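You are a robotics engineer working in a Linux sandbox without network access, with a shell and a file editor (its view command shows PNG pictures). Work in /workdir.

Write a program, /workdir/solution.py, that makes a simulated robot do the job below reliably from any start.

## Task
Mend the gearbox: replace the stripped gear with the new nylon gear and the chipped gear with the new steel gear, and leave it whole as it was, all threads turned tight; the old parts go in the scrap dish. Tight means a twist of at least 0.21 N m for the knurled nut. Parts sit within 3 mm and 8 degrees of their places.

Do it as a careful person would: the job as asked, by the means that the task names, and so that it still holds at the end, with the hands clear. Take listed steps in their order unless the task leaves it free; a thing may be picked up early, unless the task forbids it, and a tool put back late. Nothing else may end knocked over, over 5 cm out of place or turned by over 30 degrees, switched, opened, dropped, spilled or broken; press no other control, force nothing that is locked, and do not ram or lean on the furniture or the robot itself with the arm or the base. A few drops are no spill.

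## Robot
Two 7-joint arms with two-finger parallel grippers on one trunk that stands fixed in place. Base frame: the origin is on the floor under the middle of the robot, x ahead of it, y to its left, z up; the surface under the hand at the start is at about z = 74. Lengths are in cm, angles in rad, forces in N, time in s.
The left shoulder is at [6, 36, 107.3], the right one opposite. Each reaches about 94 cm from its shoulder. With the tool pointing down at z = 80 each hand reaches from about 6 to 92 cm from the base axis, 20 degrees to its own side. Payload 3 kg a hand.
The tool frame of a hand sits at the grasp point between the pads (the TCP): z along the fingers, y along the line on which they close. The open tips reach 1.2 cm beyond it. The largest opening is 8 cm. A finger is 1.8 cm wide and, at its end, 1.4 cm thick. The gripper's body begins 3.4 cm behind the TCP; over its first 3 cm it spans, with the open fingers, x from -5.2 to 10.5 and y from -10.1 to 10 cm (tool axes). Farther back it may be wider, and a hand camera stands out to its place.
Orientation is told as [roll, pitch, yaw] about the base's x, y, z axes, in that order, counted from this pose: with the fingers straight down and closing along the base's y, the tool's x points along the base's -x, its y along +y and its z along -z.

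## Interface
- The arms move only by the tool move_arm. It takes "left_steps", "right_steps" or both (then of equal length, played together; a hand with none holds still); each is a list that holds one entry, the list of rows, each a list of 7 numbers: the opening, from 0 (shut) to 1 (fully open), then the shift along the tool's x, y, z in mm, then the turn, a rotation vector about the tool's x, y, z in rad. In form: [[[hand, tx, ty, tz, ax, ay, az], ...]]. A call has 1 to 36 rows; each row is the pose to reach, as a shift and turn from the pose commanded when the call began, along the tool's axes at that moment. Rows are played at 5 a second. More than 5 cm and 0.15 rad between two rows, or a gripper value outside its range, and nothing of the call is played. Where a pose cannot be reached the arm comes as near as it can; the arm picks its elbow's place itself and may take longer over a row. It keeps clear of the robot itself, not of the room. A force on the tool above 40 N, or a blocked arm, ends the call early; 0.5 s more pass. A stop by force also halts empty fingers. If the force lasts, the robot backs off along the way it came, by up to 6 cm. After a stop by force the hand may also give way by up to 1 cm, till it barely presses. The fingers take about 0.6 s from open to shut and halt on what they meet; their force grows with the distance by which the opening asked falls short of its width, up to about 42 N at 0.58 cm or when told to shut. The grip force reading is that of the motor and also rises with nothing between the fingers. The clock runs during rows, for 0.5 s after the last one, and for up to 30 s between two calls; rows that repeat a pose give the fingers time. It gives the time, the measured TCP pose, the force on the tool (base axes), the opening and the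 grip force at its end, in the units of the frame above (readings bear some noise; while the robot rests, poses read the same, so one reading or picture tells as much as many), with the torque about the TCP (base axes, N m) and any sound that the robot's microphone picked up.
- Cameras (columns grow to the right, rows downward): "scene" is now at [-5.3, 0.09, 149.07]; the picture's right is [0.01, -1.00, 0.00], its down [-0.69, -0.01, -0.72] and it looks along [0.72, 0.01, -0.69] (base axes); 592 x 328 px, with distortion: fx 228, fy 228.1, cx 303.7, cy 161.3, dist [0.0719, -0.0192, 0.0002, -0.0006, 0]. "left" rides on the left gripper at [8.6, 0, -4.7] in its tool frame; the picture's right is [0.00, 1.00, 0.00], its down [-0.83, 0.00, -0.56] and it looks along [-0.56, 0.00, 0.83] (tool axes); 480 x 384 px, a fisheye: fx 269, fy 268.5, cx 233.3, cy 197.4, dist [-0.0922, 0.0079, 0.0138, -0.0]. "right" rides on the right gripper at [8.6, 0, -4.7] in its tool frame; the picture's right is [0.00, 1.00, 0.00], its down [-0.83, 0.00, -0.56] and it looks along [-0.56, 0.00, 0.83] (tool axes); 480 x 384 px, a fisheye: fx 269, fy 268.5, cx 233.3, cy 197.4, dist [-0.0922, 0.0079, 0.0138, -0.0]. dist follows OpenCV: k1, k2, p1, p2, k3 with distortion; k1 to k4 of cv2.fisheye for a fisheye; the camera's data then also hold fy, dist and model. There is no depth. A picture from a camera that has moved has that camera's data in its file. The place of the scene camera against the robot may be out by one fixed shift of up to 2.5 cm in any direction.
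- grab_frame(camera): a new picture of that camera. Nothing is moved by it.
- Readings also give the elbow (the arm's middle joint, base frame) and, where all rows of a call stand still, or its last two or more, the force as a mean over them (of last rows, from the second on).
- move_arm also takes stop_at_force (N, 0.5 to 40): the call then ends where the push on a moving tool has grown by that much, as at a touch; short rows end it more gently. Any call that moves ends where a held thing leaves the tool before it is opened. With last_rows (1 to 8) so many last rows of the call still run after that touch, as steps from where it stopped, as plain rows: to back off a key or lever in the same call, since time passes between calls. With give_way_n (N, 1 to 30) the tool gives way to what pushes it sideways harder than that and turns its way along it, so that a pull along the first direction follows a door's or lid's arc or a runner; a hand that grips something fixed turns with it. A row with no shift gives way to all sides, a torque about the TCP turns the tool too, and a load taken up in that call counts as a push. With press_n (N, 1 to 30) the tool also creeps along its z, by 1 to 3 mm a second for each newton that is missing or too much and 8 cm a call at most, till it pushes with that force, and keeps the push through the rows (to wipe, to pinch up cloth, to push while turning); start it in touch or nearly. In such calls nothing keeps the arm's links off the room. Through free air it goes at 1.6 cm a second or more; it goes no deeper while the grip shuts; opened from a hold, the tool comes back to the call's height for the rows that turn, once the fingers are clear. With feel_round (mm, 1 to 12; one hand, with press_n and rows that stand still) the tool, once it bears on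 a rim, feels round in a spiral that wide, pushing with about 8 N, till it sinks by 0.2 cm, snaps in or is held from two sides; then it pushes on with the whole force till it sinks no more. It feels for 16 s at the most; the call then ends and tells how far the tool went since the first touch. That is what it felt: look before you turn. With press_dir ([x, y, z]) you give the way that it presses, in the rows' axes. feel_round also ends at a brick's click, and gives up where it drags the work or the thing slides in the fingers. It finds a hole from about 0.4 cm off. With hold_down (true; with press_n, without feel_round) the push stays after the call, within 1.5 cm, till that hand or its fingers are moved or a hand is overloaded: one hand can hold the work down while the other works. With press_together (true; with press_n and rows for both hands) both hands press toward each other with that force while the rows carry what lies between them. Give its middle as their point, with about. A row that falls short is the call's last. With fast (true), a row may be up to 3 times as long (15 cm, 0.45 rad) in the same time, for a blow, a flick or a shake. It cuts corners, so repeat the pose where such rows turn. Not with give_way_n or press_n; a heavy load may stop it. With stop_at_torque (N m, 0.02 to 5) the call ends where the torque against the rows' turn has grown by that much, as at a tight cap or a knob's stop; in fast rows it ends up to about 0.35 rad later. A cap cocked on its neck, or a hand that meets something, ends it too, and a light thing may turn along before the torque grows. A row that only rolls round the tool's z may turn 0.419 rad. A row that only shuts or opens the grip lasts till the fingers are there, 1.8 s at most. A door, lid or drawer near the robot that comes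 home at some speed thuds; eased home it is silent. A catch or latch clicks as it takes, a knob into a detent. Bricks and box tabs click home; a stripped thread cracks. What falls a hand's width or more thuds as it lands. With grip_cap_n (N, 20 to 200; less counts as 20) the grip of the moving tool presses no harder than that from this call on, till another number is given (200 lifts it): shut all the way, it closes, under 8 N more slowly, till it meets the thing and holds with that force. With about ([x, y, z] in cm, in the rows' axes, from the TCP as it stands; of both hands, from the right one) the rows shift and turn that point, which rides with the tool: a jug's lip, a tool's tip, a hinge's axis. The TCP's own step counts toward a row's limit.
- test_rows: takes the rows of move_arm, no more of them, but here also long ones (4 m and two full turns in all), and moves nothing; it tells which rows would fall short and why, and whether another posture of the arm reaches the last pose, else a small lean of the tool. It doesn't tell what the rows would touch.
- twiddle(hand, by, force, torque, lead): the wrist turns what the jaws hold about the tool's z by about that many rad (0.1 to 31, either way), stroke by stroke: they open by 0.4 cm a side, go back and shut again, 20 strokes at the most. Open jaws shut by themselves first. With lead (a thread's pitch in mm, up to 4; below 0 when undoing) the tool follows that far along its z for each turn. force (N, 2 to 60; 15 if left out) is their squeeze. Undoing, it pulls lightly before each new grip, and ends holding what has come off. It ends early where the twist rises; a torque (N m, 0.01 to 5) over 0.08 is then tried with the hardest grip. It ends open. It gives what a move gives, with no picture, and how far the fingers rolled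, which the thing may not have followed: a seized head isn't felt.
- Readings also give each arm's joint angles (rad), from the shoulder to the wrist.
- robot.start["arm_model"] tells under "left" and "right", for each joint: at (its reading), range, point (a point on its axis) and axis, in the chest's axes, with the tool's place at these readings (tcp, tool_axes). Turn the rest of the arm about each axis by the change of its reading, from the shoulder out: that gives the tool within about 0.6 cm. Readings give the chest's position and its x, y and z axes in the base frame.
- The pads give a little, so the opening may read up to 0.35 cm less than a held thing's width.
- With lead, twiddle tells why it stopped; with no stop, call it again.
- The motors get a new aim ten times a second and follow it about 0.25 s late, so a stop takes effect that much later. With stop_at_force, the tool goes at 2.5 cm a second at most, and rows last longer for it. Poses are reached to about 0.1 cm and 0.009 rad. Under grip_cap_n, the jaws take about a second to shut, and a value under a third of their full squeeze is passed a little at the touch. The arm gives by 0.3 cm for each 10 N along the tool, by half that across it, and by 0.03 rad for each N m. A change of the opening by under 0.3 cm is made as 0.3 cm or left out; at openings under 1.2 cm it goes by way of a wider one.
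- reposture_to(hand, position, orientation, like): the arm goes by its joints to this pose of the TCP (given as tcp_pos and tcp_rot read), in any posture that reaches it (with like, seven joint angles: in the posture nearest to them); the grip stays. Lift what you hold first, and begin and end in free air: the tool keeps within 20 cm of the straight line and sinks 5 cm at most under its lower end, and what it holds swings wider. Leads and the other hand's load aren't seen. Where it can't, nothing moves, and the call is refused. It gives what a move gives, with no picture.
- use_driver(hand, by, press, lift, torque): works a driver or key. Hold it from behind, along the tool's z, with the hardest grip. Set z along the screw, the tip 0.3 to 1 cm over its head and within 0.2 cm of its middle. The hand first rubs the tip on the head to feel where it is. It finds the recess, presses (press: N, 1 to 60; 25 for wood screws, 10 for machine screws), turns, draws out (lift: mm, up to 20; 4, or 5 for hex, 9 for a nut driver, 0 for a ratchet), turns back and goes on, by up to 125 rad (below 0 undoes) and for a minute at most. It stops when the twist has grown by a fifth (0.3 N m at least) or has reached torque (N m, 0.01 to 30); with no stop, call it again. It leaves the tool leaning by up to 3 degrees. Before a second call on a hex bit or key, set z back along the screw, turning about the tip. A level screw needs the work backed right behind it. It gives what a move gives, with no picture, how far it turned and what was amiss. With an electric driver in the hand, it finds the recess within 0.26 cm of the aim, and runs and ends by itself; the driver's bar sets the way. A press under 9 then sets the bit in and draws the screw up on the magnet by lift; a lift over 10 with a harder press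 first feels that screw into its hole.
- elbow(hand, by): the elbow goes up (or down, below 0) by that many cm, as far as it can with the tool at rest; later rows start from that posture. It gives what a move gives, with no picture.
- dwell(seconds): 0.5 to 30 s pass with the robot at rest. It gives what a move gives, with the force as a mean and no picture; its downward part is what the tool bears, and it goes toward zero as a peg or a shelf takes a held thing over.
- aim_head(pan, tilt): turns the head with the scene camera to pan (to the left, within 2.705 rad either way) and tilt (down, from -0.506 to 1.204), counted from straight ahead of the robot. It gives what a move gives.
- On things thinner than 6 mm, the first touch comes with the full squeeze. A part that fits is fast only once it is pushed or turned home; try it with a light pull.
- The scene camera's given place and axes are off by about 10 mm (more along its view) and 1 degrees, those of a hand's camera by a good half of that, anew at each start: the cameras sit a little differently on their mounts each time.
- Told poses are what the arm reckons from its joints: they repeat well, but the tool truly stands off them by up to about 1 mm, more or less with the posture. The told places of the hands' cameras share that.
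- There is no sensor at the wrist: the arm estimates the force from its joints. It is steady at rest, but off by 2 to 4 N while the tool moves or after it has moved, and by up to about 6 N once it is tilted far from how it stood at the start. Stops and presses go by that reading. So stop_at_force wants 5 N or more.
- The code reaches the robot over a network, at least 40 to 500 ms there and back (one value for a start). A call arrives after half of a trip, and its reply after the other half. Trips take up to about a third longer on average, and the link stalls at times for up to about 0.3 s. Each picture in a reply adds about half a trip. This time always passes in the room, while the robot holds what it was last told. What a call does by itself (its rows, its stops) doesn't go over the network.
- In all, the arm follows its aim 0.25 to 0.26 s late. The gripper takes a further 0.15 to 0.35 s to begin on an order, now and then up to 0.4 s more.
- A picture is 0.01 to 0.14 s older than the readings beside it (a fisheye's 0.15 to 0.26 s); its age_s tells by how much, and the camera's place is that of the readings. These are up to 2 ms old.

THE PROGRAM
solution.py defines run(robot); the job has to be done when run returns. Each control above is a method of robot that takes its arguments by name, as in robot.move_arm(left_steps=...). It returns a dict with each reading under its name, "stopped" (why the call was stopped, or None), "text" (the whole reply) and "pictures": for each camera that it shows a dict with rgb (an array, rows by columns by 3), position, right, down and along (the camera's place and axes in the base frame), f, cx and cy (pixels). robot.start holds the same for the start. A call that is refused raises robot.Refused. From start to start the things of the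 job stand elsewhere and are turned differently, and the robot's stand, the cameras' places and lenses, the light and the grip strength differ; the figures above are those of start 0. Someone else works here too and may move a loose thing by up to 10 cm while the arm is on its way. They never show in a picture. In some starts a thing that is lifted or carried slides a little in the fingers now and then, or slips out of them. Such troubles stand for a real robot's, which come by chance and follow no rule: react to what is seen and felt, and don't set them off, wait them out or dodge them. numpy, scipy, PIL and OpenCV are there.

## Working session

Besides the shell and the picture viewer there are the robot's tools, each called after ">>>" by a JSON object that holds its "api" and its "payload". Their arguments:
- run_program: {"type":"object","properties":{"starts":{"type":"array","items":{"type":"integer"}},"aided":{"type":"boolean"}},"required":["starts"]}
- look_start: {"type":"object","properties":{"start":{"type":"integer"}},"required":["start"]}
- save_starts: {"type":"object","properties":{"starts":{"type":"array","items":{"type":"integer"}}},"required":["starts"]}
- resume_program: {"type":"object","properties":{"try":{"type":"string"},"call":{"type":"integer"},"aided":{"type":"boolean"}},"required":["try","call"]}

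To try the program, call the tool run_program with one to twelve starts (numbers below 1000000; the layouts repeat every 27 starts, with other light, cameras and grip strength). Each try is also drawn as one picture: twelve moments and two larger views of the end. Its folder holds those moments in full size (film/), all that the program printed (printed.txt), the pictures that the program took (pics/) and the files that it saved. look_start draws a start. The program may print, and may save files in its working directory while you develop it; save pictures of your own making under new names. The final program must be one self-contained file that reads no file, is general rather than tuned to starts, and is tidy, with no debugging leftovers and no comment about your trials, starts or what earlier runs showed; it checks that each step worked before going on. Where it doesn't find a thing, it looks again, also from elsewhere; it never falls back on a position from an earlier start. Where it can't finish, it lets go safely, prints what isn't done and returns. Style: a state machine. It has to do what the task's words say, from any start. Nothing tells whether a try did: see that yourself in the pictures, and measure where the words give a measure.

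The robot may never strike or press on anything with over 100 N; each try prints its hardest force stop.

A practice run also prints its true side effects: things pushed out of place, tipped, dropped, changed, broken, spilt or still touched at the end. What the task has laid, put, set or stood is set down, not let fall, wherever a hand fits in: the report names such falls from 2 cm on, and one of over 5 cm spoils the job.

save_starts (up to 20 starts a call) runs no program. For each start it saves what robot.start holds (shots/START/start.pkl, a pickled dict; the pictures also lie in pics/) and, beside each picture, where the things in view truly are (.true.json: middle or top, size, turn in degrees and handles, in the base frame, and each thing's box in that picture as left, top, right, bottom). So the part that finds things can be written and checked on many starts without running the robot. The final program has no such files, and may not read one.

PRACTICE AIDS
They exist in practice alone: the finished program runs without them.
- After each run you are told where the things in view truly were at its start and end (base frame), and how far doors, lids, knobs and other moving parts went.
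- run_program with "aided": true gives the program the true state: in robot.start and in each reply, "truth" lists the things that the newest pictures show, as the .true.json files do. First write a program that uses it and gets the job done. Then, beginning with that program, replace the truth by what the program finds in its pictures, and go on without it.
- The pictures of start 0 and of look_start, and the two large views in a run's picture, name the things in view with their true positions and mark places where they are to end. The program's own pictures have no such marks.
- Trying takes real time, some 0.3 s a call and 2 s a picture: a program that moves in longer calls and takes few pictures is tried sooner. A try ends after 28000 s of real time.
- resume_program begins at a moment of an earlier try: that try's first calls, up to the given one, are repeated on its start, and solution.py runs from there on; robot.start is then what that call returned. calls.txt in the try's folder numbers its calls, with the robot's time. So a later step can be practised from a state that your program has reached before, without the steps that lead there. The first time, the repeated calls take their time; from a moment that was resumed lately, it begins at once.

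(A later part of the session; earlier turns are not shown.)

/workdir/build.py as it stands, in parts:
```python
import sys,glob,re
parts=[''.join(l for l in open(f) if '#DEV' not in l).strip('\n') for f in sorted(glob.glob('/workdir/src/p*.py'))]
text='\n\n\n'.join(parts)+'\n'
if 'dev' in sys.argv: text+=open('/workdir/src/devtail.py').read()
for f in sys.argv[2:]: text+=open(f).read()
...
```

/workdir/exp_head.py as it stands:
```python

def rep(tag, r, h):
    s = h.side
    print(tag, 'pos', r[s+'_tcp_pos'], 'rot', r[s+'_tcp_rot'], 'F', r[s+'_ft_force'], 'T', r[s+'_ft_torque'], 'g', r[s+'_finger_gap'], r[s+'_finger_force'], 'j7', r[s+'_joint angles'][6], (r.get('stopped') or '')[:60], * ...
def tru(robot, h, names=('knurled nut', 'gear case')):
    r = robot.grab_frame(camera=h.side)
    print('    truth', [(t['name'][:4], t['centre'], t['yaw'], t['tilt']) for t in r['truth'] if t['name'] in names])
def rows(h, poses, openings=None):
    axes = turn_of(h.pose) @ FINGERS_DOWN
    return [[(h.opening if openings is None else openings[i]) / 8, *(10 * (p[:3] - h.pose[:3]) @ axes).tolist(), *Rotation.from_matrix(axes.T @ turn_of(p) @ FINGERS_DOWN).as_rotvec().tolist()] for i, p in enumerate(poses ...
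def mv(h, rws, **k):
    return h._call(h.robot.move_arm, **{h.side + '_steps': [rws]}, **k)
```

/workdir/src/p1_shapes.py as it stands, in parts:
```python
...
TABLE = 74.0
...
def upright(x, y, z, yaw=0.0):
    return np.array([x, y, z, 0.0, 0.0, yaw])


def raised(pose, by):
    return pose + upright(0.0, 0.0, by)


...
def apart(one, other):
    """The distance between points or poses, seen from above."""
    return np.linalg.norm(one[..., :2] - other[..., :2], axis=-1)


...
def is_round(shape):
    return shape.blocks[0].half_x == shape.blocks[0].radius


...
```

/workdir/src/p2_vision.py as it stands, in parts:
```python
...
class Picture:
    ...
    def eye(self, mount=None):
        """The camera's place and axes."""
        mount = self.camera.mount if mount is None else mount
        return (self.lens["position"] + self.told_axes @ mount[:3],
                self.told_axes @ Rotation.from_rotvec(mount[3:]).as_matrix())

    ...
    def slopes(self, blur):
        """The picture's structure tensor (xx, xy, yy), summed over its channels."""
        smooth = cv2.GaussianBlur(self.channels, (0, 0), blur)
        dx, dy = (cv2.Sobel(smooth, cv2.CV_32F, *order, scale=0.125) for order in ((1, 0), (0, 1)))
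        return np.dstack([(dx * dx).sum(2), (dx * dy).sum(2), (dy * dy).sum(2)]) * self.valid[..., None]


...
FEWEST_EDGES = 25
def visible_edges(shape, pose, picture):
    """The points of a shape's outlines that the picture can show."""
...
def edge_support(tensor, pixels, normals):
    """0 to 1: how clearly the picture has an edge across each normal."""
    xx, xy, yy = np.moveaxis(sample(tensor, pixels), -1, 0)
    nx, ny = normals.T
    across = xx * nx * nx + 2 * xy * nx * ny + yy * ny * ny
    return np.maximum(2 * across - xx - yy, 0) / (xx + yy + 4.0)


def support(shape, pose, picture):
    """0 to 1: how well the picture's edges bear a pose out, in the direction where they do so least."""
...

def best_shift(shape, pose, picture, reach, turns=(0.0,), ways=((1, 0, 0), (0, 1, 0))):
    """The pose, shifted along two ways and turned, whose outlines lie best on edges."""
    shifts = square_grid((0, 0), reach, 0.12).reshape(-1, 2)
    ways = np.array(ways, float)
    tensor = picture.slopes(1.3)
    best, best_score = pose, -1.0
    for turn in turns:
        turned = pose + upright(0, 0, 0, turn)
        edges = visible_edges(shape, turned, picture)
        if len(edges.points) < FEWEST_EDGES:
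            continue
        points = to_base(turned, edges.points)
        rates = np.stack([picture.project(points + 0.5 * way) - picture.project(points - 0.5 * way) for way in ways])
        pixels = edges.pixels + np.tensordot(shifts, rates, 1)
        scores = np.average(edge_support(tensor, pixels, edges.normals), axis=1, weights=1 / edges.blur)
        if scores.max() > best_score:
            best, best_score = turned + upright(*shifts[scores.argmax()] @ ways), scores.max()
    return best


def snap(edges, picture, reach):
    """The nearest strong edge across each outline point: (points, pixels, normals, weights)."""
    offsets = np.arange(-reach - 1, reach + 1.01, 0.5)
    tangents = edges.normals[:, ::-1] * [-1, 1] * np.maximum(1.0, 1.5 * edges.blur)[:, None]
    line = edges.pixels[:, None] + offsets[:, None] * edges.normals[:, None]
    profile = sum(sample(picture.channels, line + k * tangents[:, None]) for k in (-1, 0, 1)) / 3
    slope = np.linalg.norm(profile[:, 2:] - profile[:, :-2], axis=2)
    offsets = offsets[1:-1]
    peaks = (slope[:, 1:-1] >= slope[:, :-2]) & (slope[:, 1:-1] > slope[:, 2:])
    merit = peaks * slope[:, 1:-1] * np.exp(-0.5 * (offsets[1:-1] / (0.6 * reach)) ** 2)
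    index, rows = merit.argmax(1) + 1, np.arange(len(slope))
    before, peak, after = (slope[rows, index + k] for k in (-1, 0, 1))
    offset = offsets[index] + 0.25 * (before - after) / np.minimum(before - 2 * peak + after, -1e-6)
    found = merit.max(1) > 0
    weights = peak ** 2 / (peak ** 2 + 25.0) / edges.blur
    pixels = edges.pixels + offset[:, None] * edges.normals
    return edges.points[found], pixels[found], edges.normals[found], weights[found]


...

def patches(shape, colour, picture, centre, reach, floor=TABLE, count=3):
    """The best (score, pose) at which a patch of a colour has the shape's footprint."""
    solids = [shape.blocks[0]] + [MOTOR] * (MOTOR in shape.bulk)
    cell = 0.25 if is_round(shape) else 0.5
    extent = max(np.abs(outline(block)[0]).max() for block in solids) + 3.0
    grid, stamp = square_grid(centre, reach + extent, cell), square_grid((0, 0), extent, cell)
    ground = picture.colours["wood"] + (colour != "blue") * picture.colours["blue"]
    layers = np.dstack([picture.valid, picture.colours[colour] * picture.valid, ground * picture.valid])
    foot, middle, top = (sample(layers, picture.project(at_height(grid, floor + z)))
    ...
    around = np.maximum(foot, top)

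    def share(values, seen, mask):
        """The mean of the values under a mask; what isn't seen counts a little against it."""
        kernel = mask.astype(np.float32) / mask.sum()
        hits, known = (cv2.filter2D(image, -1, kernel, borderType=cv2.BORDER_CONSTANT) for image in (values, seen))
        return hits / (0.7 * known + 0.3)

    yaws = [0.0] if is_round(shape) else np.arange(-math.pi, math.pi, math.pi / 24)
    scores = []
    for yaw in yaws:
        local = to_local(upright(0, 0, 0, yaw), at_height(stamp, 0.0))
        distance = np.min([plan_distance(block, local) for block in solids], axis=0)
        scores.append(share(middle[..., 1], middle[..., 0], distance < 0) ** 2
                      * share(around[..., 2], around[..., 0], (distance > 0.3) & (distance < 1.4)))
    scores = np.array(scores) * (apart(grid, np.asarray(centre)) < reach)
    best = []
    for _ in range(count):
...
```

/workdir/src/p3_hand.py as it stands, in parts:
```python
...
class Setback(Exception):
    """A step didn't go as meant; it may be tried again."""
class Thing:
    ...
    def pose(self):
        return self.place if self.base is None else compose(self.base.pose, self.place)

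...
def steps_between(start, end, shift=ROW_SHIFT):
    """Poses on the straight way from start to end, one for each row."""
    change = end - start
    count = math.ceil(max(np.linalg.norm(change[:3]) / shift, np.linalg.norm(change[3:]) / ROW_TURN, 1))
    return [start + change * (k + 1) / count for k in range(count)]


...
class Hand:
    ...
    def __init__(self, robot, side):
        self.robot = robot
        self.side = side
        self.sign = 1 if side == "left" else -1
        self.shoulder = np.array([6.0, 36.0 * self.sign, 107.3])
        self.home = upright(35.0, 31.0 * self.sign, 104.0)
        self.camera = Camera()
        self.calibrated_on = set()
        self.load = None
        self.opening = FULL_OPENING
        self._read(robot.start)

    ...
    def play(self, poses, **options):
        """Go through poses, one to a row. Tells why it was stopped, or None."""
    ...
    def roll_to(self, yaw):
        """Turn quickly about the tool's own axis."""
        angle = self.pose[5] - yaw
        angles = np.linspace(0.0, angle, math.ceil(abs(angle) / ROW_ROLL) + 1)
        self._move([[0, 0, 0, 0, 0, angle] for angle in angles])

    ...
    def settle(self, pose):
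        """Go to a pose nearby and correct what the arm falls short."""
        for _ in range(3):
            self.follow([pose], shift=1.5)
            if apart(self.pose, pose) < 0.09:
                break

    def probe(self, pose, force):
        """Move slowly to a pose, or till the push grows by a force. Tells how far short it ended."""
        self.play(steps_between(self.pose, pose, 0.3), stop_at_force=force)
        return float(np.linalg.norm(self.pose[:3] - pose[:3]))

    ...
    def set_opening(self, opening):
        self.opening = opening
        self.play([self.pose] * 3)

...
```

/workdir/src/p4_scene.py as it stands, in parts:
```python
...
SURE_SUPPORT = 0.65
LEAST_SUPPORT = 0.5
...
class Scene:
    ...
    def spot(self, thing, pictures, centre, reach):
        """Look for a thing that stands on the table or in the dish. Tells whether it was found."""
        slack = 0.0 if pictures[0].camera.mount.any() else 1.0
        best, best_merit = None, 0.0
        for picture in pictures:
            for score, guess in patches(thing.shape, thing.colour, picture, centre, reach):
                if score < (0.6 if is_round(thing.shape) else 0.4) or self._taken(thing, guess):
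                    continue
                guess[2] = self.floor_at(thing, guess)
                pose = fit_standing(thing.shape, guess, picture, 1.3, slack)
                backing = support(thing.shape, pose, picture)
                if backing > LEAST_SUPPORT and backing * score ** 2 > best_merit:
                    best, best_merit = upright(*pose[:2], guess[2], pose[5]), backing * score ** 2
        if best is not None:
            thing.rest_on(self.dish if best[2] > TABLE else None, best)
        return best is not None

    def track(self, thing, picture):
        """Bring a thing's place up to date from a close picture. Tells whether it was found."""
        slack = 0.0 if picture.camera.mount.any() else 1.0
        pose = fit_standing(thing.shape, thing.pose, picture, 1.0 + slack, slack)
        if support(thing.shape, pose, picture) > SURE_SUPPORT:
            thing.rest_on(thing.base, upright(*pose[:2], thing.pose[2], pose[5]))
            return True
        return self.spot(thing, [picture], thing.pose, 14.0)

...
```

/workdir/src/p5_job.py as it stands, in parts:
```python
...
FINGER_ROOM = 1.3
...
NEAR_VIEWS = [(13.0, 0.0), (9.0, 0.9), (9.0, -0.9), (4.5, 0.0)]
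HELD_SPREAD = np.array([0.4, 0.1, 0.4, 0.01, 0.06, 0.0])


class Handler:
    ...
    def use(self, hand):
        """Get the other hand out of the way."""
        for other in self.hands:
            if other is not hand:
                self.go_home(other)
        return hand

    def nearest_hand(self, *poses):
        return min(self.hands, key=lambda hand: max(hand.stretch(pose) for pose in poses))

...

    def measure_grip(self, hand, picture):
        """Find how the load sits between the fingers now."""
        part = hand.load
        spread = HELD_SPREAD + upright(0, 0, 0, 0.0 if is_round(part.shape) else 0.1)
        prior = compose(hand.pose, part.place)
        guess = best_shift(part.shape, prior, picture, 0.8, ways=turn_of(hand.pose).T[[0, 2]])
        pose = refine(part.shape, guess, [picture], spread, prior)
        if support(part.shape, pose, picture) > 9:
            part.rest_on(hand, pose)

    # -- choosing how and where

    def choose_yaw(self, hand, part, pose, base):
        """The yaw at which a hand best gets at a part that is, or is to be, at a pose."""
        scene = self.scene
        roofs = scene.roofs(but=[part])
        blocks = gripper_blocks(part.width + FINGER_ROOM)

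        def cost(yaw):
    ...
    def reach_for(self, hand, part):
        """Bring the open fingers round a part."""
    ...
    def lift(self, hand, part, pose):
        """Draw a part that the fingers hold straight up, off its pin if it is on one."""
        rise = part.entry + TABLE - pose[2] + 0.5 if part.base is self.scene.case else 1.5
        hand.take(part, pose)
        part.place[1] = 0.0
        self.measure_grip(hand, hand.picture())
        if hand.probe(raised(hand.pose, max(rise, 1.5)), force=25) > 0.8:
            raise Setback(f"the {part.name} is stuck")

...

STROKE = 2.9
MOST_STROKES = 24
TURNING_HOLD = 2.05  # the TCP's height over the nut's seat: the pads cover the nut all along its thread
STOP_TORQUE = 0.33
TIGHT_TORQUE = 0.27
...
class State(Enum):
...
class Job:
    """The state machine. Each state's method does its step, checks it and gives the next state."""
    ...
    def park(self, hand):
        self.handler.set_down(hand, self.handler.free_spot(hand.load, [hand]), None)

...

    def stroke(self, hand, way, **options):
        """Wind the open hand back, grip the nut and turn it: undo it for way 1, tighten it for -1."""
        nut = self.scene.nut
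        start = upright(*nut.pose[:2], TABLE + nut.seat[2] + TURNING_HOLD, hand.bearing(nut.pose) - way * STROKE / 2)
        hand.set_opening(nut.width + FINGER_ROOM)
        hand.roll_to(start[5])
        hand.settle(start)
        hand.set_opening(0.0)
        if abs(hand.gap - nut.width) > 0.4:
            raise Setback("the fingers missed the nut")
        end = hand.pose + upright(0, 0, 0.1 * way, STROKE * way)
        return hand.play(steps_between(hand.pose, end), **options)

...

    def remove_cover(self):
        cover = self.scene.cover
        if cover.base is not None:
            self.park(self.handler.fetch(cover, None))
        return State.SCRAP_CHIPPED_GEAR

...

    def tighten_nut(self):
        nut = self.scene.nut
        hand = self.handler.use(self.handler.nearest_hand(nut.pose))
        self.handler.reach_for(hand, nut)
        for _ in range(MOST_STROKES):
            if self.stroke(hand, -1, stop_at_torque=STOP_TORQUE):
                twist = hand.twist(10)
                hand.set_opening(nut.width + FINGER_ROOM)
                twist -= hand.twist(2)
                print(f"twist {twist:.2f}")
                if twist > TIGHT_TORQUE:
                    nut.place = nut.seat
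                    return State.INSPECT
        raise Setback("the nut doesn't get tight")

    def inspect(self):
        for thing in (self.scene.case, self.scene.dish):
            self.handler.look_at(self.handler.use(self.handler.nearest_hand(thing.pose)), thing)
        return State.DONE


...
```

```bash
cd /workdir && cat > ed.py <<'E'
def sub(f, a, b, n=1):
    f='/workdir/src/'+{1:'p1_shapes.py',2:'p2_vision.py',3:'p3_hand.py',4:'p4_scene.py',5:'p5_job.py','d':'devtail.py'}.get(f,f)
    s = open(f).read(); assert a in s, (f, a); open(f, 'w').write(s.replace(a, b, n))
def between(f, a, b, new):
    f='/workdir/src/'+{1:'p1_shapes.py',2:'p2_vision.py',3:'p3_hand.py',4:'p4_scene.py',5:'p5_job.py','d':'devtail.py'}.get(f,f)
    s = open(f).read(); i=s.index(a); k=s.index(b,i+1) if b else len(s); open(f,'w').write(s[:i]+new+s[k:])
E
python3 - <<'E'
from ed import *
sub(2,'''def snap(edges, picture, reach):''','''def best_rise(shape, pose, picture, lowest, highest):
    """How far above a pose a shape's outlines lie best on edges, and how well (0 to 1)."""
    tensor = picture.slopes(1.0)

    def score(rise):
        edges = visible_edges(shape, raised(pose, rise), picture)
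        if len(edges.points) < FEWEST_EDGES:
            return 0.0
        return edge_support(tensor, edges.pixels, edges.normals) @ (1 / edges.blur) / (np.sum(1 / edges.blur) + 5.0)

    rise = max(np.arange(lowest, highest, 0.05), key=score)
    return rise, score(rise)


def snap(edges, picture, reach):''')
sub(2,'''def best_shift(shape, pose, picture, reach, turns=(0.0,), ways=((1, 0, 0), (0, 1, 0))):
    """The pose, shifted along two ways and turned, whose outlines lie best on edges."""''','''def best_shift(shape, pose, picture, reach, turns):
    """The pose, shifted over its floor and turned, whose outlines lie best on edges."""''')
sub(2,"    ways = np.array(ways, float)\n","    ways = np.eye(3)[:2]\n")
sub(2,'''def patches(shape, colour, picture, centre, reach, floor=TABLE, count=3):''','''def patches(shape, colour, picture, centre, reach, yaws, floor=TABLE, count=3):''')
sub(2,'''    yaws = [0.0] if is_round(shape) else np.arange(-math.pi, math.pi, math.pi / 24)
''','')
sub(4,'''        best, best_merit = None, 0.0
        for picture in pictures:
            for score, guess in patches(thing.shape, thing.colour, picture, centre, reach):''','''        if is_round(thing.shape):
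            yaws = [0.0]
        elif thing.place is None:
            yaws = np.arange(-24, 24) * math.pi / 24
        else:
            yaws = np.arange(-10, 11) * math.pi / 24 + thing.pose[5]
        best, best_merit = None, 0.0
        for picture in pictures:
            for score, guess in patches(thing.shape, thing.colour, picture, centre, reach, yaws):''')
sub(4,'''        if support(thing.shape, pose, picture) > SURE_SUPPORT:''','''        if support(thing.shape, pose, picture) > (LEAST_SUPPORT if apart(pose, thing.pose) < 0.4 else SURE_SUPPORT):''')
between(5,'    def measure_grip(self','    # -- choosing how','''    def measure_grip(self, hand, picture):
        """Notice if the load has slid down between the fingers."""
        part = hand.load
        rise, score = best_rise(part.shape, raised(part.pose, hand.sighting_error), picture, -1.5, 0.5)
        if abs(rise) > 0.17 and score > LEAST_SCORE:
            part.place = raised(part.place, rise)

''')
sub(5,'HELD_SPREAD = np.array([0.4, 0.1, 0.4, 0.01, 0.06, 0.0])\n','LEAST_SCORE = 0.4\n')
sub(5,'''        self.measure_grip(hand, hand.picture())
        if hand.probe(raised(hand.pose, max(rise''','''        hand.sighting_error = best_rise(part.shape, part.pose, hand.picture(), -0.5, 0.5)[0]
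        if hand.probe(raised(hand.pose, max(rise''')
sub(3,'''        self.load = None
        self.opening = FULL''','''        self.load = None
        self.sighting_error = 0.0  # how much too high the camera sees the load
        self.opening = FULL''')
between(5,'    def stroke(self','    def remove_cover','''    def grip_nut(self, hand, yaw):
        """Open the fingers that are round the nut, wind the wrist to a yaw and grip again."""
        nut = self.scene.nut
        hand.set_opening(nut.width + FINGER_ROOM)
        hand.roll_to(yaw)
        hand.settle(upright(*nut.pose[:2], TABLE + nut.seat[2] + TURNING_HOLD, yaw))
        hand.set_opening(0.0)
        if abs(hand.gap - nut.width) > 0.4:
            raise Setback("the fingers missed the nut")

    def turn_nut(self, hand, yaw, **options):
        """Turn the gripped nut, following its thread. Tells why it was stopped, or None."""
        angle = yaw - hand.pose[5]
        return hand.play(steps_between(hand.pose, hand.pose + upright(0, 0, LEAD * angle, angle)), **options)

    def twist_on_nut(self, hand):
        """Turn the gripped nut a little on and measure what that takes, against the open hand's reading."""
        self.turn_nut(hand, hand.pose[5] - 0.07)
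        twist = hand.twist(10)
        hand.set_opening(self.scene.nut.width + FINGER_ROOM)
        return twist - hand.twist(2)

    def remove_nut(self):
        scene, nut = self.scene, self.scene.nut
        if nut.base is scene.case:
            hand = self.handler.use(self.handler.nearest_hand(nut.pose))
            self.handler.reach_for(hand, nut)
            bearing = hand.bearing(nut.pose)
            for _ in range(MOST_STROKES):
                self.grip_nut(hand, bearing - STROKE / 2)
                self.turn_nut(hand, bearing + STROKE / 2)
                height = hand.pose[2]
                if hand.probe(raised(hand.pose, 0.7), force=8) < 0.3:
                    break
            else:
                raise Setback("the nut doesn't come off")
            nut.place = raised(nut.seat, nut.rest + hand.pose[2] - height)
            self.handler.lift(hand, nut, nut.pose)
        if isinstance(nut.base, Hand):
            self.park(nut.base)
        return State.REMOVE_COVER

''')
between(5,'    def tighten_nut(self','    def inspect','''    def tighten_nut(self):
        nut = self.scene.nut
        hand = self.handler.use(self.handler.nearest_hand(nut.pose))
        self.handler.reach_for(hand, nut)
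        start, end = hand.bearing(nut.pose) + np.array([STROKE, -STROKE]) / 2
        for _ in range(MOST_STROKES):
            self.grip_nut(hand, hand.pose[5] if hand.pose[5] > end + 0.3 else start)
            if self.turn_nut(hand, end, stop_at_torque=STOP_TORQUE):
                twist = self.twist_on_nut(hand)
                if twist > TIGHT_TORQUE:
                    print(f"The nut holds {twist:.2f} N m.")
                    nut.place = nut.seat
                    return State.INSPECT
        raise Setback("the nut doesn't get tight")

''')
sub(5,'STROKE = 2.9\nMOST_STROKES = 24\n','STROKE = 2.9\nLEAD = 0.03  # cm for each rad: a little more than the thread\'s, to keep the nut on it\nMOST_STROKES = 30\n')
E
cat > e4.py <<'E'

def run(robot):
    job = Job(robot); H = job.handler; sc = job.scene
    hand = max(H.hands, key=lambda h: h.pose[0])
    sc.case.place = upright(*hand.pose[:2], TABLE)
    H.reach_for = lambda *a: None; H.use = lambda h: hand
    orig = job.twist_on_nut
    def tw(h):
        t = orig(h); print(f'twist {t:.2f} yaw {h.pose[5]:.2f}', end=''); tru(robot, h); return t
    job.twist_on_nut = tw
    tru(robot, hand)
    for k in range(4): job.tighten_nut()
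E
python3 build.py x exp_head.py e4.py; for s in 1 13 3; do awk '/> tighten_nut/{f=1} f' runs/023_start$s/log.txt | grep "stop_at_torque" | sed -n '12,14p' | cut -c1-130; done
```

```text
1310 lines
   #317 629.1 move {'right_steps': 24, 'stop_at_torque': 0.33} [65.51, -12.96, 85.76] [0.002, -0.004, -1.091] F [-5.2, 0.6, 2.3] T
   #322 641.4 move {'right_steps': 24, 'stop_at_torque': 0.33} [65.5, -12.97, 85.75] [0.007, 0.005, -1.086] F [-4.1, 1.8, 0.4] Tz 
   #327 649.5 move {'right_steps': 24, 'stop_at_torque': 0.33} [65.56, -13.15, 85.77] [0.002, -0.003, 1.572] F [-3.0, 0.1, 2.2] Tz
   #359 772.3 move {'right_steps': 24, 'stop_at_torque': 0.33} [77.16, -1.32, 85.78] [0.005, -0.002, -1.01] F [-1.7, -4.2, 0.8] Tz
   #364 785.3 move {'right_steps': 24, 'stop_at_torque': 0.33} [77.19, -1.33, 85.76] [-0.002, -0.004, -1.004] F [-1.7, -5.0, 3.2] 
   #369 794.9 move {'right_steps': 24, 'stop_at_torque': 0.33} [77.09, -1.05, 85.83] [-0.002, -0.002, 1.672] F [-1.3, 1.0, 0.0] Tz
   #351 755.0 move {'left_steps': 24, 'stop_at_torque': 0.33} [71.51, 5.97, 85.67] [0.0, -0.004, -1.887] F [-2.5, -3.0, 0.4] Tz 0.
   #357 769.1 move {'left_steps': 24, 'stop_at_torque': 0.33} [71.49, 5.97, 85.76] [-0.002, -0.009, -1.883] F [-0.8, -3.5, 1.5] Tz
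   #362 778.3 move {'left_steps': 24, 'stop_at_torque': 0.33} [71.6, 6.12, 85.81] [0.004, 0.002, 0.806] F [-0.3, 0.7, 2.0] Tz -0.3
```

```bash
cd /workdir && ls && wc -l src/*.py && cat build.py ed.py lg.sh exp_head.py e4.py
```

```text
__pycache__
build.py
col.py
dev.py
e1.py
e2.py
e3.py
e4.py
ed.py
exp_head.py
geo.py
lg.sh
lib.py
mont.py
pics
runs
shots
solution.py
src
start0
t1.py
t10.py
t11.py
t12.py
t13.py
t2.py
t3.py
t4.py
t5.py
t6.py
t7.py
t8.py
t9.py
tab.py
tile.py
vis0.py
   77 src/devtail.py
  160 src/p1_shapes.py
  300 src/p2_vision.py
  209 src/p3_hand.py
  140 src/p4_scene.py
  476 src/p5_job.py
 1362 total
import sys,glob,re
parts=[''.join(l for l in open(f) if '#DEV' not in l).strip('\n') for f in sorted(glob.glob('/workdir/src/p*.py'))]
text='\n\n\n'.join(parts)+'\n'
if 'dev' in sys.argv: text+=open('/workdir/src/devtail.py').read()
for f in sys.argv[2:]: text+=open(f).read()
open('/workdir/solution.py','w').write(text)
compile(text,'solution.py','exec'); print(len(text.split('\n')),'lines')
def sub(f, a, b, n=1):
    f='/workdir/src/'+{1:'p1_shapes.py',2:'p2_vision.py',3:'p3_hand.py',4:'p4_scene.py',5:'p5_job.py','d':'devtail.py'}.get(f,f)
    s = open(f).read(); assert a in s, (f, a); open(f, 'w').write(s.replace(a, b, n))
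def between(f, a, b, new):
    f='/workdir/src/'+{1:'p1_shapes.py',2:'p2_vision.py',3:'p3_hand.py',4:'p4_scene.py',5:'p5_job.py','d':'devtail.py'}.get(f,f)
    s = open(f).read(); i=s.index(a); k=s.index(b,i+1) if b else len(s); open(f,'w').write(s[:i]+new+s[k:])
#!/bin/bash
# compact log: lg.sh RUN [from-state-regex] [width]
grep -v "move {'[a-z_]*': [0-9]*} \|choose_yaw\|^ *dwell" runs/$1/log.txt | awk -v p="${2:-survey}" '$0~p{f=1} f' | sed "s/stopped in row \([0-9]*\) ([a-z]* hand): /r\1:/; s/the force on the tool changed by as much as was asked.*/force/; s/'[a-z]*_steps': //; s/stop_at_//; s/ \+/ /g; s/; the commanded.*//" | cut -c1-${3:-220}

def rep(tag, r, h):
    s = h.side
    print(tag, 'pos', r[s+'_tcp_pos'], 'rot', r[s+'_tcp_rot'], 'F', r[s+'_ft_force'], 'T', r[s+'_ft_torque'], 'g', r[s+'_finger_gap'], r[s+'_finger_force'], 'j7', r[s+'_joint angles'][6], (r.get('stopped') or '')[:60], *[l for l in r['text'].split('\n') if 'sound' in l.lower() or 'hear' in l.lower()])
def tru(robot, h, names=('knurled nut', 'gear case')):
    r = robot.grab_frame(camera=h.side)
    print('    truth', [(t['name'][:4], t['centre'], t['yaw'], t['tilt']) for t in r['truth'] if t['name'] in names])
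def rows(h, poses, openings=None):
    axes = turn_of(h.pose) @ FINGERS_DOWN
    return [[(h.opening if openings is None else openings[i]) / 8, *(10 * (p[:3] - h.pose[:3]) @ axes).tolist(), *Rotation.from_matrix(axes.T @ turn_of(p) @ FINGERS_DOWN).as_rotvec().tolist()] for i, p in enumerate(poses)]
def mv(h, rws, **k):
    return h._call(h.robot.move_arm, **{h.side + '_steps': [rws]}, **k)

def run(robot):
    job = Job(robot); H = job.handler; sc = job.scene
    hand = max(H.hands, key=lambda h: h.pose[0])
    sc.case.place = upright(*hand.pose[:2], TABLE)
    H.reach_for = lambda *a: None; H.use = lambda h: hand
    orig = job.twist_on_nut
    def tw(h):
        t = orig(h); print(f'twist {t:.2f} yaw {h.pose[5]:.2f}', end=''); tru(robot, h); return t
    job.twist_on_nut = tw
    tru(robot, hand)
    for k in range(4): job.tighten_nut()
```

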